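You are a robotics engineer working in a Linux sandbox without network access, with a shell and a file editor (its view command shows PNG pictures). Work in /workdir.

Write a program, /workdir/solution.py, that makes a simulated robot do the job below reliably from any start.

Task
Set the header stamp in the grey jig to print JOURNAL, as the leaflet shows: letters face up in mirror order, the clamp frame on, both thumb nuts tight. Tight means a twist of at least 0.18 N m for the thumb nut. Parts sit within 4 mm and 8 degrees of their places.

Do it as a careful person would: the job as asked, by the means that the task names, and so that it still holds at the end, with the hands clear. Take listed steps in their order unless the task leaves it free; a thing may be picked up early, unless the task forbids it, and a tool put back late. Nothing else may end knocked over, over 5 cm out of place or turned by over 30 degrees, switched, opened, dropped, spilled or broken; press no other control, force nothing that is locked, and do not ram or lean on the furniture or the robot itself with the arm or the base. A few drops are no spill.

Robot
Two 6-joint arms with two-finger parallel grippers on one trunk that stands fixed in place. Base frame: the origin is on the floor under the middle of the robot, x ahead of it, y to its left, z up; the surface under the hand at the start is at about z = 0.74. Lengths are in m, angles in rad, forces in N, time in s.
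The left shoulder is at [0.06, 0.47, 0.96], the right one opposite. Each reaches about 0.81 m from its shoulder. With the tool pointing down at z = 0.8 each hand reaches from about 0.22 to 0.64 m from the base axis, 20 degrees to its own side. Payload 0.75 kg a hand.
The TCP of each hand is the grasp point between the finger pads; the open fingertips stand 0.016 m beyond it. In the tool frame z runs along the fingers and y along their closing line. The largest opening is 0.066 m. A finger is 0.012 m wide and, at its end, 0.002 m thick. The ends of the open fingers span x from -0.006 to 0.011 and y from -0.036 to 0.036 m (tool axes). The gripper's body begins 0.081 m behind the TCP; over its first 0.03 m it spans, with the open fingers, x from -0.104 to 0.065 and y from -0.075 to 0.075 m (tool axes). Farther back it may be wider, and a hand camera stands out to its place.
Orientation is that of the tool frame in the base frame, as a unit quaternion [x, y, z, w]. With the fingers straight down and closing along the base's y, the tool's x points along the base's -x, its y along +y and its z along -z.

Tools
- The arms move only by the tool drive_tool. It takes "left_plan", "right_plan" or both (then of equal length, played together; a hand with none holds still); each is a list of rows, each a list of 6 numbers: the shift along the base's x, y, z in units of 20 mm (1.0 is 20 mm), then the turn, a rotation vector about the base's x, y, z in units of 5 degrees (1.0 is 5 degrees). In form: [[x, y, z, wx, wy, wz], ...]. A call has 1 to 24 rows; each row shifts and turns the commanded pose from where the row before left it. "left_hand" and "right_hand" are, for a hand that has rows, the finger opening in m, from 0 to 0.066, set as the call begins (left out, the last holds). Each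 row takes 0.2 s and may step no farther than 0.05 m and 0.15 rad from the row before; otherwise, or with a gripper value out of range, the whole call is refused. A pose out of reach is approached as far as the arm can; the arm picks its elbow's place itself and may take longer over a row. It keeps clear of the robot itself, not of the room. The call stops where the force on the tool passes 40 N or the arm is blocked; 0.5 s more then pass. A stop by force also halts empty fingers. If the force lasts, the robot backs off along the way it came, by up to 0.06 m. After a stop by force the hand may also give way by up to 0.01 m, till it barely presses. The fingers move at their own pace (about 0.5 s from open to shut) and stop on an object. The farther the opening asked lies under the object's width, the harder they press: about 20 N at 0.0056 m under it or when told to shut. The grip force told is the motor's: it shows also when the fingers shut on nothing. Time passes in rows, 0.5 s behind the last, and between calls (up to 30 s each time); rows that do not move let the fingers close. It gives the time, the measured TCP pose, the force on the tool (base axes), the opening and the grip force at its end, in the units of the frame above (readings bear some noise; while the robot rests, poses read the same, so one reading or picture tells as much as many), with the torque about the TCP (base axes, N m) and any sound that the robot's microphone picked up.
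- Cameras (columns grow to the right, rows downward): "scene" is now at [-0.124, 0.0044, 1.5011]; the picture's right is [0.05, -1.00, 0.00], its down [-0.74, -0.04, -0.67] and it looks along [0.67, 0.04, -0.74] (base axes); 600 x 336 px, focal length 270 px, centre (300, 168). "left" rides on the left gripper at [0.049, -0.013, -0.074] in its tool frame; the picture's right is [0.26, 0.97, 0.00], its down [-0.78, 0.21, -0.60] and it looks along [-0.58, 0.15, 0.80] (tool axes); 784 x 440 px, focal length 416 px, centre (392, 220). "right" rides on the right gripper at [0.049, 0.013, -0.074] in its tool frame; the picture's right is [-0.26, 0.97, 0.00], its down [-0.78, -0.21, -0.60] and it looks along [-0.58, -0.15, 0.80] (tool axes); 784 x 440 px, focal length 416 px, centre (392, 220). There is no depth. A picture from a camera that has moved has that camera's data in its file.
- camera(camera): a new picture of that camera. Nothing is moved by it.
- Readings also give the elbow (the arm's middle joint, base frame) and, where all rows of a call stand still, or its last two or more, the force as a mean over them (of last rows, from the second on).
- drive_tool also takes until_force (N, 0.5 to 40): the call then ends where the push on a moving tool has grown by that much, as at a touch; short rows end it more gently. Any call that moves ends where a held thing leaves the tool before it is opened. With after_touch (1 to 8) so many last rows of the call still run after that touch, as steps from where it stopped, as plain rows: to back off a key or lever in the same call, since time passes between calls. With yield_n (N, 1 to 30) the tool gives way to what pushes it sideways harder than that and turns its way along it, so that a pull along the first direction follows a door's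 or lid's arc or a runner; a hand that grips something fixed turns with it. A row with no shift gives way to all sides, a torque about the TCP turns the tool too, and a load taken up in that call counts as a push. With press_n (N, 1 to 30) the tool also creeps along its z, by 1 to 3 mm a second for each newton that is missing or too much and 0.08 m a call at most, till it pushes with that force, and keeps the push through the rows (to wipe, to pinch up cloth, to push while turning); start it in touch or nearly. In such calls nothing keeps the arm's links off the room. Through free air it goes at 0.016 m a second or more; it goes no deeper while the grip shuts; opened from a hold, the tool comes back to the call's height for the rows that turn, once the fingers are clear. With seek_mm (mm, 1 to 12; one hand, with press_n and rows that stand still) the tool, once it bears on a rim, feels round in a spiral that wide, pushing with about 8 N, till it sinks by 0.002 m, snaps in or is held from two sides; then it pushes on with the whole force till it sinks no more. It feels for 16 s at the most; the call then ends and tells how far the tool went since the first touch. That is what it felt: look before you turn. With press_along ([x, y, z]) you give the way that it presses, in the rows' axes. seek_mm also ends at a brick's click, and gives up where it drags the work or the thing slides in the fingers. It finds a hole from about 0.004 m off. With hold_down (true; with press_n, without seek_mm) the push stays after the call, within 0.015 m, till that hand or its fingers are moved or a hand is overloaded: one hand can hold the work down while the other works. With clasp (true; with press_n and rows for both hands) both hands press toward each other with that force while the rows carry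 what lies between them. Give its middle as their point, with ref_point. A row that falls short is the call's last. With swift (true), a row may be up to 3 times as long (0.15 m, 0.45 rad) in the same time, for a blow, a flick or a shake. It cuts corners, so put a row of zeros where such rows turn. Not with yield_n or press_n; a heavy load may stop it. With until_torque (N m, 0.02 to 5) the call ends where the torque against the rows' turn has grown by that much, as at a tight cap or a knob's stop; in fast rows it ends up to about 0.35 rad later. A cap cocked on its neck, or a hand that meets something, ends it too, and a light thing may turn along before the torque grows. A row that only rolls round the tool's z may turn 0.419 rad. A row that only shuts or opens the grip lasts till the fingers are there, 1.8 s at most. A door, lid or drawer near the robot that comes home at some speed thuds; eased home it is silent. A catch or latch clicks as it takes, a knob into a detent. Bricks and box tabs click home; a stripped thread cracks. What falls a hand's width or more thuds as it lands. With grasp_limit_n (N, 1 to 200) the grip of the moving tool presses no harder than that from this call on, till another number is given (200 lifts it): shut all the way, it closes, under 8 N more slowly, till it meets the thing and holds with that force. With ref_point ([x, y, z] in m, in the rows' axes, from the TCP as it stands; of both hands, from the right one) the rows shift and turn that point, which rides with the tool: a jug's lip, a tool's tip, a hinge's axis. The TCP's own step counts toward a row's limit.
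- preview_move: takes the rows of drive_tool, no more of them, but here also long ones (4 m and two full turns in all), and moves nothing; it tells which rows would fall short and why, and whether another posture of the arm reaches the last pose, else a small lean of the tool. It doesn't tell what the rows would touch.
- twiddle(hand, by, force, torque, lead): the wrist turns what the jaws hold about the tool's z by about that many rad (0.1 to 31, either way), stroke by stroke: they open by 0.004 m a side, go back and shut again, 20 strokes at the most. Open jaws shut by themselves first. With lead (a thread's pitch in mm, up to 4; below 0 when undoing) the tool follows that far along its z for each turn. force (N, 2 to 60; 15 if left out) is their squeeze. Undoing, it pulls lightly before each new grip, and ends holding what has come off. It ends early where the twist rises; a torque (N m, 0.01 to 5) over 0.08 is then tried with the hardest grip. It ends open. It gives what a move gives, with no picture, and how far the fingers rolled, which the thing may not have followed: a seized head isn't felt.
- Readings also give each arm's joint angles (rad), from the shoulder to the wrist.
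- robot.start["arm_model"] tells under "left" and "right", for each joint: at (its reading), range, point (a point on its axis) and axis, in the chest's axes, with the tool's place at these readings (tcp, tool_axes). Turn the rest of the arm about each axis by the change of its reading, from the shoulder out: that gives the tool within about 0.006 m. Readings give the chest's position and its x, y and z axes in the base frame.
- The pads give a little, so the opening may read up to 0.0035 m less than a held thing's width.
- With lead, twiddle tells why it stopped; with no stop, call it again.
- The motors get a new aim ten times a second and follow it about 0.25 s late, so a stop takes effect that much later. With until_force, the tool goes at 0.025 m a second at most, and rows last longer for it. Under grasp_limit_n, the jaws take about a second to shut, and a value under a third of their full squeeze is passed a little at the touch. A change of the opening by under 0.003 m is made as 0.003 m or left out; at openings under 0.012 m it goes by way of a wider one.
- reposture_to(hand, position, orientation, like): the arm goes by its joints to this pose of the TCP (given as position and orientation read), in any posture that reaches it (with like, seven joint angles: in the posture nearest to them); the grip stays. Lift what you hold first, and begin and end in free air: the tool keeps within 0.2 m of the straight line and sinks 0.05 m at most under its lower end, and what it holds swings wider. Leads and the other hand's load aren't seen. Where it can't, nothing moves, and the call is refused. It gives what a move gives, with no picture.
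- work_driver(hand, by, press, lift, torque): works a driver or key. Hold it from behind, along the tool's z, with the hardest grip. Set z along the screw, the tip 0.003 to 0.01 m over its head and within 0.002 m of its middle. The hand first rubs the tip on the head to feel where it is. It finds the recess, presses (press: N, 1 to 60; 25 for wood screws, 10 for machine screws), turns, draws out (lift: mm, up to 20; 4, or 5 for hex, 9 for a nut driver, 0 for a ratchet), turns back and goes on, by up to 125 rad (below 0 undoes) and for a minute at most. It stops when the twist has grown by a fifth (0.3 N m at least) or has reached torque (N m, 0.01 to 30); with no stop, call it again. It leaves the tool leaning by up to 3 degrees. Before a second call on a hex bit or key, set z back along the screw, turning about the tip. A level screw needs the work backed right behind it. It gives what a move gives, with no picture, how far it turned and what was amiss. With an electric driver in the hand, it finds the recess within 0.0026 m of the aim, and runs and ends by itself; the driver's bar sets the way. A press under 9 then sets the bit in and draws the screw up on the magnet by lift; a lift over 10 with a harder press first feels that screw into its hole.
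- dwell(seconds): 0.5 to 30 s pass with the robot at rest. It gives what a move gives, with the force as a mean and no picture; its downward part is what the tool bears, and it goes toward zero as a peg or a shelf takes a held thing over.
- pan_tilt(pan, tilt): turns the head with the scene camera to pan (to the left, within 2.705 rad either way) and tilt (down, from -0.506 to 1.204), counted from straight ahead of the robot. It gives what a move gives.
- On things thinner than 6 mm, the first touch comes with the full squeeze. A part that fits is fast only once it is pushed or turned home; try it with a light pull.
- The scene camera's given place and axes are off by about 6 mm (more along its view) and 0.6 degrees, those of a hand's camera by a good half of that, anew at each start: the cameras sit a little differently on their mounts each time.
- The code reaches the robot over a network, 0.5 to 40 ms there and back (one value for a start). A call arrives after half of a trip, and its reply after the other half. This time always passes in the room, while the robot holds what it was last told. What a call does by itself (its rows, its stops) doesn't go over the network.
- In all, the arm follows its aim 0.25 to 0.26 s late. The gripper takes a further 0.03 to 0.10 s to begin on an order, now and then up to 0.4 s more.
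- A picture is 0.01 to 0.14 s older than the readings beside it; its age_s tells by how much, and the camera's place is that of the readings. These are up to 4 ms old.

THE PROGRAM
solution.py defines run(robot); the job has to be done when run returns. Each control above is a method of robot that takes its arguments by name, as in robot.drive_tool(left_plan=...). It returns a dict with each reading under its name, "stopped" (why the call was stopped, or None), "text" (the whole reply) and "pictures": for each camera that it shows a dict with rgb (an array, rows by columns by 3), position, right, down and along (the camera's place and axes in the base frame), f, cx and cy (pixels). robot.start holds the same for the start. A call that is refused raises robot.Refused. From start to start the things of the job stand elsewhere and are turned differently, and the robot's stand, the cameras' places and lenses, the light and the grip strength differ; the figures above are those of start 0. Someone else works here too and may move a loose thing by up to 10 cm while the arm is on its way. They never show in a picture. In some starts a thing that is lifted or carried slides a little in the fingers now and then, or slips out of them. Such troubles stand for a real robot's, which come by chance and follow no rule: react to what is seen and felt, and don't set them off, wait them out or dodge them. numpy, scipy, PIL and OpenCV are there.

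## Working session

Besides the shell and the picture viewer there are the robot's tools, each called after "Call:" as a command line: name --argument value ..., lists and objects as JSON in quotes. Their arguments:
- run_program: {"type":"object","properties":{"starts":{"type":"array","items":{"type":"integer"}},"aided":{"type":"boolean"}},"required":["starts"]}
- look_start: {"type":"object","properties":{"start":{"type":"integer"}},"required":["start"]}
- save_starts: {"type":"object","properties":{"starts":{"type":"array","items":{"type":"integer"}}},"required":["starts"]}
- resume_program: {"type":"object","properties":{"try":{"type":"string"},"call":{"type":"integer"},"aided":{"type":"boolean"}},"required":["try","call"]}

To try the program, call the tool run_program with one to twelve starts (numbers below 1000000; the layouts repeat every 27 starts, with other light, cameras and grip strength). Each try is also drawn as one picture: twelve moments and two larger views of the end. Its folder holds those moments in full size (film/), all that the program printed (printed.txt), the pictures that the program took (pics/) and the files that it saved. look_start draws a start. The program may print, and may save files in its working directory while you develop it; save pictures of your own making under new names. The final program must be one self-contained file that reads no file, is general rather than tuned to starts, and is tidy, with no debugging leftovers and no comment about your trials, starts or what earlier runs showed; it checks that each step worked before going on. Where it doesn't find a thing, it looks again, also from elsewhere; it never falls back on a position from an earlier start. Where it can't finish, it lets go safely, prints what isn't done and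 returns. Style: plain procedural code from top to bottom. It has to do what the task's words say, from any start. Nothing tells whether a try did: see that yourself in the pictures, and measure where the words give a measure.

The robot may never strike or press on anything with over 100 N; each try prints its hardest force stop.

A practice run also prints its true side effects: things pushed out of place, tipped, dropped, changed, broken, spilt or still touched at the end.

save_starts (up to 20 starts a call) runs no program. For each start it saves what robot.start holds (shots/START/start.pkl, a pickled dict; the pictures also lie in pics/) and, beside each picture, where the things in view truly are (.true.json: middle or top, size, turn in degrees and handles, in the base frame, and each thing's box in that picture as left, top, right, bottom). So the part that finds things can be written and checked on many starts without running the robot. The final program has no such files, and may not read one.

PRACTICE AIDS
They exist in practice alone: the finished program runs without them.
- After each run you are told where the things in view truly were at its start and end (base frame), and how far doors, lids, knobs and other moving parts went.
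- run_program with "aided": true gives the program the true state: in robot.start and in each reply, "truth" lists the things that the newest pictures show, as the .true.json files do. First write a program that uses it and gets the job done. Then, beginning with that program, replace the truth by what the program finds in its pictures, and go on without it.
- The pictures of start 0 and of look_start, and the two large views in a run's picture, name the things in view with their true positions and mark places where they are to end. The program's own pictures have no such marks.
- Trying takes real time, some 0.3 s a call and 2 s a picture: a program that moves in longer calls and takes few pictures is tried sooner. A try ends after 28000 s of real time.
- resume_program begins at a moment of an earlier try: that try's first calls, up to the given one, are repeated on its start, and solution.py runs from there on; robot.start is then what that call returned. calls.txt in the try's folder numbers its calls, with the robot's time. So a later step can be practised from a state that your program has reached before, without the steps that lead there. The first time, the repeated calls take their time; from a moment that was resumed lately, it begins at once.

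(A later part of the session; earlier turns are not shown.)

View /workdir/v/a.png

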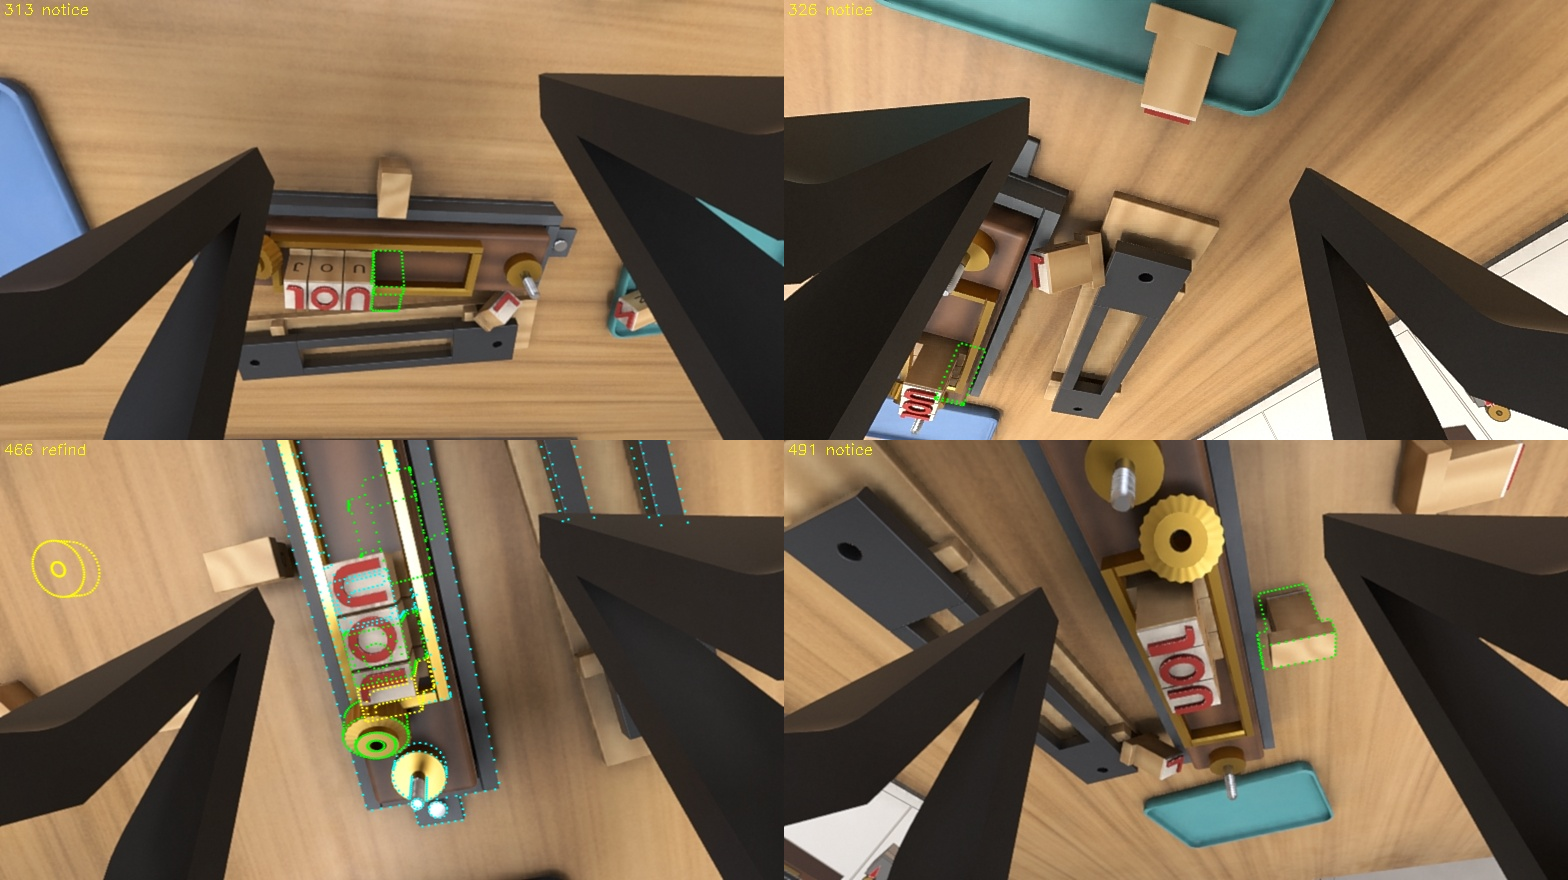

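```bash
cd /workdir && wc -l src/*.py && cat src/a_geom.py src/b_kin.py src/b_shapes.py
```

```text
   60 src/a_geom.py
   96 src/b_kin.py
  132 src/b_shapes.py
  227 src/c_vision.py
  189 src/d_arms.py
  210 src/e_plan.py
  377 src/f_find.py
  315 src/g_job.py
 1606 total
from itertools import cycle
from types import SimpleNamespace as Bag

import cv2
import numpy as np
from scipy.spatial import cKDTree
from scipy.spatial.transform import Rotation

TABLE = 740.0
X, Y, Z = np.eye(3)


# ---------------------------------------------------------------- poses (4 x 4, in mm)

def pose(p=(0, 0, 0), R=None):
    T = np.eye(4)
    T[:3, 3] = p
    if R is not None:
        T[:3, :3] = R
    return T


def turn(axis, degrees):
    return Rotation.from_rotvec(np.radians(degrees) * np.asarray(axis, float)).as_matrix()


def inv(T):
    return pose(-T[:3, :3].T @ T[:3, 3], T[:3, :3].T)


def carry(T, points):
    return np.asarray(points, float) @ T[:3, :3].T + T[:3, 3]


def moved(T, step):
    """T shifted by step[:3] and turned about its own origin by step[3:], both in outer axes."""
    step = np.r_[step, np.zeros(6 - len(step))]
    return pose(T[:3, 3] + step[:3], Rotation.from_rotvec(step[3:]).as_matrix() @ T[:3, :3])


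def between(A, B):
    """The step that takes pose A to pose B."""
    return np.r_[B[:3, 3] - A[:3, 3], Rotation.from_matrix(B[:3, :3] @ A[:3, :3].T).as_rotvec()]


def norm(v):
    return np.linalg.norm(v, axis=-1)


def yaw_of(T):
    return np.degrees(np.arctan2(T[1, 0] - T[0, 1], T[0, 0] + T[1, 1]))


def lean_of(T):
    return np.degrees(np.arccos(np.clip(T[2, 2], -1, 1)))


def spread(shift, lean, yaw=None):
    """Covariance of a pose step from its deviations in mm and degrees."""
    return np.diag(np.r_[np.ones(3) * shift, np.radians([lean, lean, lean if yaw is None else yaw])] ** 2)


# ---------------------------------------------------------------- the arm's geometry

SHOULDER_SIDE = {"left": 1, "right": -1}
UPPER_ARM, FOREARM, HAND = np.array([60.0, 0, 300]), 300.0, 199.7
BENT = np.arctan2(UPPER_ARM[0], UPPER_ARM[2])


def about(axis, angle):
    c, s = np.cos(angle), np.sin(angle)
    return np.array([[c, 0, s], [0, 1, 0], [-s, 0, c]] if axis == "y" else [[c, -s, 0], [s, c, 0], [0, 0, 1]])


def links(shoulder, q):
    """The tool's pose, and a point on each joint's axis and that axis."""
    waist = about("z", q[0])
    fore = waist @ about("y", q[1] + q[2])
    rolled = fore @ about("z", q[3])
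    hand = rolled @ about("y", q[4])
    elbow = shoulder + waist @ about("y", q[1]) @ UPPER_ARM
    wrist = elbow + FOREARM * fore[:, 2]
    tool = pose(wrist + HAND * hand[:, 2], hand @ about("z", q[5]))
    return (tool, np.array([shoulder, shoulder, elbow, wrist, wrist, wrist]),
            np.array([Z, waist[:, 1], waist[:, 1], fore[:, 2], rolled[:, 1], hand[:, 2]]))


def forward(shoulder, q):
    return links(shoulder, q)[0]


def joints(shoulder, T):
    """The joint angles for one or many tool poses, elbow up; the arm is nearly stretched where a pose is too far."""
    w = T[..., :3, 3] - HAND * T[..., :3, 2] - shoulder
    upper = norm(UPPER_ARM)
    elbow = np.arccos(np.clip((norm(w) ** 2 - upper ** 2 - FOREARM ** 2) / (2 * upper * FOREARM), -1, 0.985))
    pitch = np.arctan2(norm(w[..., :2]), w[..., 2]) - np.arctan2(FOREARM * np.sin(elbow), upper + FOREARM * np.cos(elbow))
    waist = np.arctan2(w[..., 1], w[..., 0])
    (cw, cf), (sw, sf) = np.cos([waist, pitch + elbow]), np.sin([waist, pitch + elbow])
    fore = np.moveaxis(np.array([[cw * cf, sw * cf, -sf], [-sw, cw, 0 * cw], [cw * sf, sw * sf, cf]]), (0, 1), (-2, -1))
    M = fore @ T[..., :3, :3]
    return np.stack([waist, pitch - BENT, elbow + BENT, np.arctan2(M[..., 1, 2], M[..., 0, 2]),
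                     np.arccos(np.clip(M[..., 2, 2], -1, 1)), np.arctan2(M[..., 2, 1], -M[..., 2, 0])], -1)


# ---------------------------------------------------------------- where the hands truly are
# An arm's errors: six joint offsets, the shift of its base, and the step of its camera on the hand.

ERROR_DOUBT = np.r_[0.02, 0.008, 0.008, 0.045, 0.045, 0.045, 6, 4, 3, 2.5, 2.5, 2.5, 0.005, 0.005, 0.005]
STAMP_DOUBT = np.r_[25, 25, 0.1]


def true_tool(arm, q):
    return forward(arm.shoulder + arm.errors[6:9], q + arm.errors[:6])


def read_joints(arm, T):
    """The joint readings at which the tool truly stands at pose T."""
    return joints(arm.shoulder + arm.errors[6:9], T) - arm.errors[:6]


def true_camera(arm, q):
    return true_tool(arm, q) @ moved(arm.mount, arm.errors[9:])


def stamp_steps(world, arm, q):
    """How each unknown moves the stamp's pose against the pose at which this arm's camera sees it."""
    tool, points, axes = links(arm.shoulder + arm.errors[6:9], q + arm.errors[:6])
    hand, eye, middle = tool[:3, :3].T, true_camera(arm, q)[:3, 3], world.stamp.pose[:3, 3]
    steps, first = np.zeros((33, 6)), 0 if arm.name == "left" else 15
    steps[first:first + 15] = -np.block([[np.cross(axes, middle - points), axes], [np.eye(3), 0 * hand],
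                                         [hand, 0 * hand], [np.cross(hand, middle - eye), hand]])
    steps[30:] = np.eye(6)[[0, 1, 5]]
    return steps.T


def calibrate(world):
    """Fits both arms' errors and the stamp's place to all sightings of the stamp."""
    prior = np.diag(np.r_[ERROR_DOUBT, ERROR_DOUBT, STAMP_DOUBT] ** -2.0)
    left, right = world.arms
    for _ in range(5):
        values = np.r_[left.errors, right.errors, between(world.stamp.first, world.stamp.pose)[[0, 1, 5]]]
        known, pull = prior.copy(), -prior @ values
        for sight in world.sights:
            J = stamp_steps(world, sight.arm, sight.q)
            miss = between(world.stamp.pose, true_camera(sight.arm, sight.q) @ sight.pose)
            weight = sight.known / (1 + sight.misfit / 20)
            known += J.T @ weight @ J
            pull += J.T @ weight @ miss
        world.doubt = np.linalg.inv(known)
        step = world.doubt @ pull
        left.errors, right.errors = left.errors + step[:15], right.errors + step[15:30]
        world.stamp.pose = moved(world.stamp.pose, [step[30], step[31], 0, 0, 0, step[32]])
        for sight in world.sights:
            miss = between(world.stamp.pose, true_camera(sight.arm, sight.q) @ sight.pose)
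            sight.misfit = miss @ sight.known @ miss


# ---------------------------------------------------------------- the parts' shapes (origin: middle of the underside)

INK = 5
WOOD, RED = (195, 150, 100), (175, 42, 42)
BRASS, GREY = ((165, 125, 40), (115, 70, 18)), ((75, 80, 90), (55, 58, 62))
WALNUT, STEEL = ((105, 72, 58), (70, 45, 32)), ((185, 185, 190), (165, 165, 168))
BLACK, BEECH = ((52, 55, 63), (38, 39, 42)), ((170, 135, 95), (125, 95, 62))
WHITE, SHADE = ((205, 200, 195), (170, 160, 150)), ((45, 25, 12), (45, 25, 12))
SIDES = (-1, 1)
FLOOR, RIM, POCKET_END, STUD_Y, STUD_TOP, FRAME_TOP = 30.0, 38.0, 56.9, 92.1, 58.0, 46.0
THREAD_TOP, NUT_WIDTH = 52.0, 25.5
WORD = "JOURNAL"
WIDTH = {"J": 12.0, "O": 17.9, "U": 16.4, "R": 15.9, "N": 16.8, "A": 17.5, "L": 13.8}
ROUND = np.c_[np.cos(np.arange(20) * np.pi / 10), np.sin(np.arange(20) * np.pi / 10)]
GLYPHS = {  # anticlockwise outlines, clockwise holes; x is the letter's up
    "J": [[(7.9, 0), (7.9, 4.4), (-3.6, 4.4), (-5.3, 4), (-6.7, 2.8), (-7.6, 0.6), (-7.9, -1.5), (-7.8, -3.6), (-5.5, -4.3),
           (-5.5, -2), (-5.1, -0.7), (-3.9, 0)]],
    "O": [ROUND * (8.05, 7.55), ROUND * (4.8, -4.4)],
    "U": [[(8, 6.8), (-2, 6.8), (-4.3, 6.3), (-6.3, 4.9), (-7.6, 2.7), (-8.1, 0), (-7.6, -2.7), (-6.3, -4.9), (-4.3, -6.3),
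           (-2, -6.8), (8, -6.8), (8, -3.5), (-2.2, -3.5), (-3.7, -2.9), (-4.6, -1.5), (-4.85, 0), (-4.6, 1.5), (-3.7, 2.9),
           (-2.2, 3.5), (8, 3.5)]],
    "R": [[(8, -6.55), (8, -2), (7.7, 0), (6.7, 1.8), (5, 2.9), (3, 3.2), (1.1, 2.8), (-0.7, 1.5), (-8, 6.55), (-8, 2.75),
           (-3, -0.6), (-1.7, -2.3), (-1.7, -2.95), (-8, -2.95), (-8, -6.55)],
          [(4.9, -2.95), (1.6, -2.95), (2.1, -0.5), (3.4, -0.1), (4.6, -1.1)]],
    "N": [[(8, 7), (-8, 7), (-8, 4.35), (2.1, -3.9), (-8, -3.9), (-8, -7), (8, -7), (8, -4.35), (-2.1, 3.9), (8, 3.9)]],
    "A": [[(8, 1), (-8, 7.3), (-8, 4.15), (-3.7, 2.45), (-3.7, -2.45), (-8, -4.15), (-8, -7.3), (8, -1)],
          [(2.5, 0), (-0.5, -1.15), (-0.5, 1.15)]],
    "L": [[(8, -5.55), (8, -1.9), (-4.9, -1.9), (-4.9, 5.5), (-8, 5.5), (-8, -5.55)]],
}


def box(x, y, z, paint):
    ends = np.array([x if np.ndim(x) else (-x, x), y if np.ndim(y) else (-y, y), z], float)
    return ends.min(1), ends.max(1), 0, paint


def post(y, radius, z, paint):
    return np.array([-radius, y - radius, z[0]], float), np.array([radius, y + radius, z[1]], float), radius, paint


def line(a, b, n):
    a, b = np.array(a, float), np.array(b, float)
    return a + (np.arange(n) + 0.5)[:, None] / n * (b - a), np.tile((b - a) / norm(b - a), (n, 1))


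def rect(x, y, z, nx, ny):
    return [line((-x, s * y, z), (x, s * y, z), nx) for s in SIDES] + [line((s * x, -y, z), (s * x, y, z), ny) for s in SIDES]


def uprights(x, y, z, n):
    return [line((a * x, b * y, z[0]), (a * x, b * y, z[1]), n) for a in SIDES for b in SIDES]


def ring(y, radius, z, n):
    a = np.arange(n) * 2 * np.pi / n
    return np.c_[radius * np.cos(a), y + radius * np.sin(a), z + 0 * a], np.c_[-np.sin(a), np.cos(a), 0 * a]


def assembled(solids, edges, prints=()):
    """An edge is its points and tangents, and maybe the one side from which it shows."""
    return Bag(solids=solids, prints=prints, points=np.vstack([e[0] for e in edges]), tangents=np.vstack([e[1] for e in edges]),
               facing=np.vstack([e[2] if len(e) > 2 else 0 * e[1] for e in edges]))


def grown(shape):
    """A shape's solids with a margin round them."""
    return Bag(solids=[(low - 3, high + 3, radius and radius + 3, paint) for low, high, radius, paint in shape.solids], prints=())


def inked(outlines):
    ink = np.zeros((20 * INK, 20 * INK), np.uint8)
    cv2.fillPoly(ink, [np.round(16 * INK * (np.array(o) + 10)).astype(np.int32) for o in outlines], 1, shift=4)
    return ink


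def stamp_shape():
    solids = [box(31.55, 115.6, (0, 18), GREY), box(22.3, 106.3, (18, FLOOR), WALNUT), box(12, 138, (0, 3.6), GREY)]
    edges = (rect(19.5, 61.9, RIM, 16, 40) + rect(19.5, 61.9, FLOOR, 12, 30) + uprights(19.5, 61.9, (FLOOR, RIM), 3)
             + rect(14.45, POCKET_END, FLOOR, 12, 30) + rect(14.45, POCKET_END, 36.55, 8, 20) + rect(15.6, 58.05, RIM, 8, 20)
             + rect(31.55, 115.6, 18, 14, 40) + rect(12, 138, 3.6, 7, 0))
    for s in SIDES:
        for x, y, top in ((14.45, POCKET_END, 36.55), (15.6, 58.05, RIM)):
            solids += [box((s * x, s * 19.5), 61.9, (FLOOR, top), BRASS), box(19.5, (s * y, s * 61.9), (FLOOR, top), BRASS)]
        solids += [post(s * STUD_Y, 11, (FLOOR, RIM), BRASS), post(s * STUD_Y, 3, (RIM, STUD_TOP - 1), STEEL),
                   post(s * 128.4, 4.5, (3.6, 6.5), STEEL)]
        edges += [ring(s * STUD_Y, 11, RIM, 28), ring(s * STUD_Y, 11, FLOOR, 28), ring(s * STUD_Y, 2, STUD_TOP, 10),
                  ring(s * 128.4, 4.5, 6.5, 12)] + [line((a * 12, s * 117, 3.6), (a * 12, s * 137, 3.6), 6) for a in SIDES]
    return assembled(solids, edges)


def frame_shape():
    solids, edges = [], uprights(19.9, 106, (0.2, 7.7), 3)
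    for z in (0.2, 7.7):
        edges += rect(19.9, 106, z, 14, 50) + rect(10.95, 57.85, z, 8, 30)
    for s in SIDES:
        solids += [box((s * 10.95, s * 19.9), 106, (0.2, 7.7), BLACK), box(19.9, (s * 57.85, s * 106), (0.2, 7.7), BLACK)]
        edges += [ring(s * STUD_Y, 3.7, 7.7, 14)]
    return assembled(solids, edges)


def letter_shape(letter, glyph=True):
    half = WIDTH[letter] / 2
    solids = [box(14, half, (0, 7.5), BEECH), box(10, half, (7.5, 30.5), BEECH), box(9.75, half - 0.2, (30.5, 31), WHITE)]
    edges = (rect(14, half, 0, 10, 6) + rect(14, half, 7.5, 0, 6) + uprights(14, half, (0, 7.5), 3)
             + uprights(9.95, half, (7.5, 30.5), 8) + rect(9.75, half - 0.2, 31, 12, 10)
             + [line((a * 10, b * half, 7.5), (a * 14, b * half, 7.5), 2) for a in SIDES for b in SIDES])
    if not glyph:
        return assembled(solids + [box(7, half - 2.5, (31, 33), (RED, RED))], edges + rect(10, half, 7.5, 0, 4))
    for outline in map(np.array, GLYPHS[letter]):
        for a, b in zip(outline, np.roll(outline, -1, 0)):
            for z, side in ((31, 1), (33, -1)):
                points, tangents = line((*a, z), (*b, z), max(1, int(norm(b - a) / 1.3)))
                edges.append((points, tangents, side * np.cross(tangents, Z)))
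    ink = inked(GLYPHS[letter])
    return assembled(solids, edges, [(33, ink, RED), (32, ink, (110, 25, 25))])


def nut_shape():
    return assembled([post(0, 12.6, (4, 13), BRASS), post(0, 7.6, (0, 4), BRASS)],
                     [ring(0, 12.6, 13, 72), ring(0, 12.6, 4, 48), ring(0, 3.2, 13, 36), ring(0, 7.6, 0, 48), ring(0, 3.2, 0, 24)],
                     [(z, inked([3.2 * ROUND]), SHADE[0]) for z in (-0.05, 13.05)])


STAMP, FRAME, NUT = stamp_shape(), frame_shape(), nut_shape()
LETTERS = {letter: letter_shape(letter) for letter in WORD}
BLANKS = {letter: letter_shape(letter, False) for letter in WORD}
FINGER_PARTS = [np.array([[x, y, z] for x, y, z in ((5, 0, 16.5), (-5, 0, 16.5), (5, 2, 16.5), (-5, 2, 16.5), (21, 0, -45),
                                                    (-18, 0, -45), (21, 21, -45), (-18, 21, -45))], float),
                np.array([[x, y, z] for y in (0, 26) for x, z in ((20, -43), (25.5, -48), (28, -55), (27, -62), (-10, -62),
                                                                   (-10, -45))], float)]
```

```bash
cd /workdir && cat src/c_vision.py
```

```text
# ---------------------------------------------------------------- fitting shapes to pictures

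def project(view, points):
    c = carry(inv(view.cam), points)
    return view.f * c[..., :2] / np.maximum(c[..., 2:], 1.0) + view.centre


def rays(view, pixels):
    pixels = np.asarray(pixels, float)
    return np.concatenate([(pixels - view.centre) / view.f, np.ones(pixels.shape[:-1] + (1,))], -1) @ view.cam[:3, :3].T


def on_level(view, pixels, z):
    d = rays(view, pixels)
    return view.cam[:3, 3] + d * ((z - view.cam[2, 3]) / np.minimum(d[..., 2], -1e-3))[..., None]


def sample(image, pixels):
    pixels = pixels.astype(np.float32)
    flat = pixels.reshape(len(pixels), -1, 2)
    out = cv2.remap(image, flat, None, cv2.INTER_LINEAR, borderMode=cv2.BORDER_REPLICATE)
    return out.reshape(pixels.shape[:-1] + image.shape[2:])


def in_view(view, pixels):
    u, v = np.round(pixels).astype(int).reshape(-1, 2).T
    h, w = view.free.shape
    ok = (u >= 2) & (u < w - 2) & (v >= 2) & (v < h - 2)
    ok[ok] = view.free[v[ok], u[ok]]
    return ok.reshape(pixels.shape[:-1])


def cast(shape, T, eye, directions):
    """Where rays from the eye first meet a shape (inf where they miss), and its colour there."""
    o = carry(inv(T), eye)
    d = directions @ T[:3, :3]
    d = np.where(np.abs(d) < 1e-9, 1e-9, d)
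    depth, colour = np.full(len(d), np.inf), np.zeros((len(d), 3))
    for low, high, radius, (top, side) in shape.solids:
        a, b = (low - o) / d, (high - o) / d
        near, far = np.minimum(a, b), np.maximum(a, b)
        if radius:
            e = o[:2] - (low + high)[:2] / 2
            aa, bb = (d[:, :2] ** 2).sum(1), d[:, :2] @ e
            square = bb ** 2 - aa * (e @ e - radius ** 2)
            root = np.sqrt(np.abs(square)) * np.sign(square)
            near[:, :2], far[:, :2] = ((-bb - root) / aa)[:, None], ((-bb + root) / aa)[:, None]
        enter = near.max(1)
        hit = (enter < far.min(1)) & (enter > 0) & (enter < depth)
        depth[hit] = enter[hit]
        colour[hit] = np.where((near[hit, 2] >= enter[hit])[:, None], top, side)
    for z, ink, paint in shape.prints:
        reach = (z - o[2]) / d[:, 2]
        cell = np.round((o[:2] + d[:, :2] * np.clip(reach, -1e4, 1e4)[:, None]) * INK + len(ink) / 2).astype(int)
        hit = (reach > 0) & (reach < depth) & ((cell >= 0) & (cell < len(ink))).all(1)
        hit[hit] = ink[cell[hit, 1], cell[hit, 0]] > 0
        depth[hit], colour[hit] = reach[hit], paint
    return depth, colour


def seen_edges(view, shape, T, others=()):
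    """The points on a shape's edges that the view can show, with their tangents, in the shape's axes."""
    eye = view.cam[:3, 3]
    shown = ((carry(inv(T), eye) - shape.points) * shape.facing).sum(1) >= 0
    points, tangents = [shape.points[shown]], [shape.tangents[shown]]
    for low, high, radius, _ in shape.solids:
        if radius:
            middle = (low + high) / 2
            e = (carry(inv(T), eye) - middle)[:2]
            for side in (-1, 1):
                a = np.arctan2(e[1], e[0]) + side * np.arccos(min(1.0, radius / (norm(e) + 1e-9)))
                z = np.arange(low[2] + 1, high[2] - 0.9, 1.5)
                points.append(np.outer(z, Z) + [middle[0] + radius * np.cos(a), middle[1] + radius * np.sin(a), 0])
                tangents.append(np.tile(Z, (len(z), 1)))
    points, tangents = np.vstack(points), np.vstack(tangents)
    world = carry(T, points)
    ok = in_view(view, project(view, world)) & (carry(inv(view.cam), world)[:, 2] > 25)
    points, tangents, d = points[ok], tangents[ok], world[ok] - eye
    ok = np.ones(len(d), bool)
    for other, place in [(shape, T), *others]:
        ok &= cast(other, place, eye, d)[0] > 1 - 0.6 / norm(d)
    return points[ok], tangents[ok]


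def edge_steps(view, T, points, tangents):
    """Pixels and normals of edge points, and how a step of the pose moves each along its normal."""
    world = carry(T, points)
    pixels = project(view, world)
    along = project(view, world + 0.2 * tangents @ T[:3, :3].T) - pixels
    along /= norm(along)[:, None] + 1e-9
    normals = np.c_[-along[:, 1], along[:, 0]]
    c = carry(inv(view.cam), world)
    slope = np.c_[normals, -(normals * c[:, :2]).sum(1) / c[:, 2]] * view.f / c[:, 2:] @ view.cam[:3, :3].T
    return pixels, normals, np.c_[slope, np.cross(world - T[:3, 3], slope)]


def nearest_edges(view, pixels, normals, reach):
    """For each point the offset to the likeliest picture edge along its normal, and that edge's weight."""
    offsets = np.arange(-np.ceil(reach) - 1, np.ceil(reach) + 1.1, 0.5)
    line = pixels[:, None] + offsets[None, :, None] * normals[:, None]
    across = np.c_[-normals[:, 1], normals[:, 0]][:, None]
    profile = sum(sample(view.tone, line + k * across) for k in (-1.5, 0, 1.5)) / 3
    rise = norm(profile[:, 2:] - profile[:, :-2])
    offsets, inner = offsets[2:-2], rise[:, 1:-1]
    peak = (inner >= rise[:, :-2]) & (inner > rise[:, 2:]) & in_view(view, line[:, 2:-2])
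    worth = peak * inner / (inner + 8 * view.grain) * np.exp(-0.5 * (offsets / (0.7 * reach)) ** 2)
    k, n = worth.argmax(1), np.arange(len(pixels))
    a, b, c = rise[n, k], rise[n, k + 1], rise[n, k + 2]
    found = offsets[k] + 0.25 * np.clip((a - c) / np.minimum(a - 2 * b + c, -1e-6), -1, 1)
    return found, np.where(worth[n, k] > 0, b ** 2 / (b ** 2 + (2.5 * view.grain) ** 2), 0)


def fit_edges(view, shape, T, guess, doubt, others=(), reaches=(5, 4, 3, 2.5, 2, 1.5, 1.5)):
    """Refines pose T so that the shape's edges lie on the picture's. guess and doubt are its prior."""
    prior = np.linalg.inv(doubt)
    fit = Bag(pose=T, score=0.0, count=0, known=np.zeros((6, 6)))
    for n, reach in enumerate(reaches):
        if n % 3 == 0:
            points, tangents = seen_edges(view, shape, fit.pose, others)
            if len(points) < 12:
                return Bag(pose=T, score=0.0, count=0, known=np.zeros((6, 6)))
        pixels, normals, J = edge_steps(view, fit.pose, points, tangents)
        offset, strength = nearest_edges(view, pixels, normals, reach)
        step = np.zeros(6)
        for _ in range(4):
            rest = offset - J @ step
            w = strength / (1 + (rest / (0.4 * reach)) ** 2) ** 2 / (1 + reach ** 2 / 2)
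            fit.known = J.T * w @ J
            step = np.linalg.solve(fit.known + prior, J.T @ (w * offset) - prior @ between(guess, fit.pose))
        fit.pose = moved(fit.pose, step)
        fit.score, fit.count = float(np.mean(strength * np.exp(-0.5 * (rest / 0.8) ** 2))), len(points)
    return fit


def painted(view, shape, T, others, ground):
    """Points spread over a shape's picture and a border round it, with the colours expected there."""
    outline = project(view, carry(T, shape.points))
    low, high = outline.min(0), outline.max(0)
    border = 0.12 * (high - low).min() + 3
    low, high = np.maximum(low - border, 0), np.minimum(high + border, view.free.shape[::-1])
    if (high - low).min() < 6:
        return np.zeros((0, 3)), np.zeros((0, 3))
    pixels = low + np.random.default_rng(0).random((2500, 2)) * (high - low)
    pixels = pixels[in_view(view, pixels)]
    eye, d = view.cam[:3, 3], rays(view, pixels)
    depth, colour = cast(shape, T, eye, d)
    on = np.isfinite(depth)
    if on.sum() < 20:
        return np.zeros((0, 3)), np.zeros((0, 3))
    apart, nearest = cKDTree(pixels[on]).query(pixels)
    depth, colour[~on] = depth[on][nearest], ground if ground is not None else 0
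    keep = on | ((apart < border) & (ground is not None))
    behind = np.full(len(d), np.inf)
    for other, place in others:
        reach, paint = cast(other, place, eye, d)
        keep &= ~on | (reach > depth)
        colour[~on & (reach < behind)] = paint[~on & (reach < behind)]
        behind = np.minimum(behind, reach)
    return carry(inv(T), eye + d * depth[:, None])[keep][:450], colour[keep][:450]


def channels(rgb):
    """Lightness, redness and yellowness on a logarithmic scale."""
    mix = np.array([[0.15, 1, 0.3], [0.25, -1, 0.7], [0.05, 0, -1]], np.float32)
    return np.log(np.asarray(rgb, np.float32) + 14) @ mix


def likeness(view, image, points, colours, poses):
    """How well the picture shows these colours at these points, for each pose (1 at best)."""
    pixels = project(view, np.einsum("hij,nj->hni", poses[:, :3, :3], points) + poses[:, None, :3, 3])
    w = in_view(view, pixels)[..., None].astype(np.float32)
    seen, wanted, n = sample(image, pixels), channels(colours)[None], w.sum(1, keepdims=True) + 1e-3
    seen, wanted = w * (seen - (w * seen).sum(1, keepdims=True) / n), w * (wanted - (w * wanted).sum(1, keepdims=True) / n)
    size = np.sqrt((seen ** 2).sum((1, 2)) * (wanted ** 2).sum((1, 2))) + 1e-3
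    return (seen * wanted).sum((1, 2)) / size * np.sqrt(w.mean((1, 2)))


def match_colours(view, shape, guess, doubt, others, ground):
    """Searches round the guess for the pose at which the shape's colours match the picture best."""
    rng = np.random.default_rng(1)
    prior, middle, width = np.linalg.inv(doubt), np.zeros(6), 1.5 * doubt
    for n, (count, blur) in enumerate(((900, 2), (350, 2), (250, 1), (200, 1), (200, 0), (200, 0))):
        if n % 2 == 0:
            points, colours = painted(view, shape, moved(guess, middle), others, ground)
            if len(points) < 40:
                return guess
        steps = middle + rng.standard_normal((count, 6)) @ np.linalg.cholesky(width).T
        poses = np.tile(guess, (count, 1, 1))
        poses[:, :3, 3] += steps[:, :3]
        poses[:, :3, :3] = Rotation.from_rotvec(steps[:, 3:]).as_matrix() @ guess[:3, :3]
        worth = likeness(view, view.colours[blur], points, colours, poses) - 0.002 * (steps @ prior * steps).sum(1)
        best = steps[np.argsort(-worth)[:20]]
        weights = np.linspace(1, 0.2, 20) ** 2
        middle, width = np.average(best, 0, weights), 1.2 * np.cov(best.T, aweights=weights) + 0.03 * width
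    return moved(guess, middle)


def locate(view, shape, guess, doubt, others=(), ground=WOOD, search=True):
    """The pose of a shape in a view, with how well its edges (score) and colours (alike) agree."""
    starts = [guess] + ([match_colours(view, shape, guess, doubt, others, ground)] if search else [])
    fits = [fit_edges(view, shape, T, guess, doubt, others) for T in starts]
    for fit in fits:
        points, colours = painted(view, shape, fit.pose, others, ground)
        fit.alike = float(likeness(view, view.colours[0], points, colours, fit.pose[None])[0]) if len(points) >= 40 else 0.0
    return max(fits, key=lambda fit: fit.score + fit.alike)


def finger_mask(view, tool, gap):
    """True where the fingers leave the view free."""
    hidden = np.zeros(view.rgb.shape[:2], np.uint8)
    for side in (-1, 1):
        for part in FINGER_PARTS:
            corners = project(view, carry(tool, (part + [0, gap / 2, 0]) * [1, side, 1]))
            cv2.fillConvexPoly(hidden, cv2.convexHull(np.round(np.clip(corners, -4000, 4000)).astype(np.int32)), 1)
    return cv2.dilate(hidden, np.ones((7, 7), np.uint8)) == 0


def new_view(picture, cam):
    rgb = np.asarray(picture["rgb"], np.float32)
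    view = Bag(rgb=rgb, cam=cam, f=picture["f"], centre=np.array([picture["cx"], picture["cy"]]) - 0.5)
    view.tone = cv2.GaussianBlur(np.sqrt(rgb + 8), (0, 0), 0.7)
    view.grain = max(0.035, float(np.median(norm(np.diff(view.tone[::3], axis=1)))))
    view.colours = [cv2.GaussianBlur(channels(rgb), (0, 0), blur) for blur in (1.0, 2.0, 4.0)]
    view.free = np.ones(rgb.shape[:2], bool)
    return view
```

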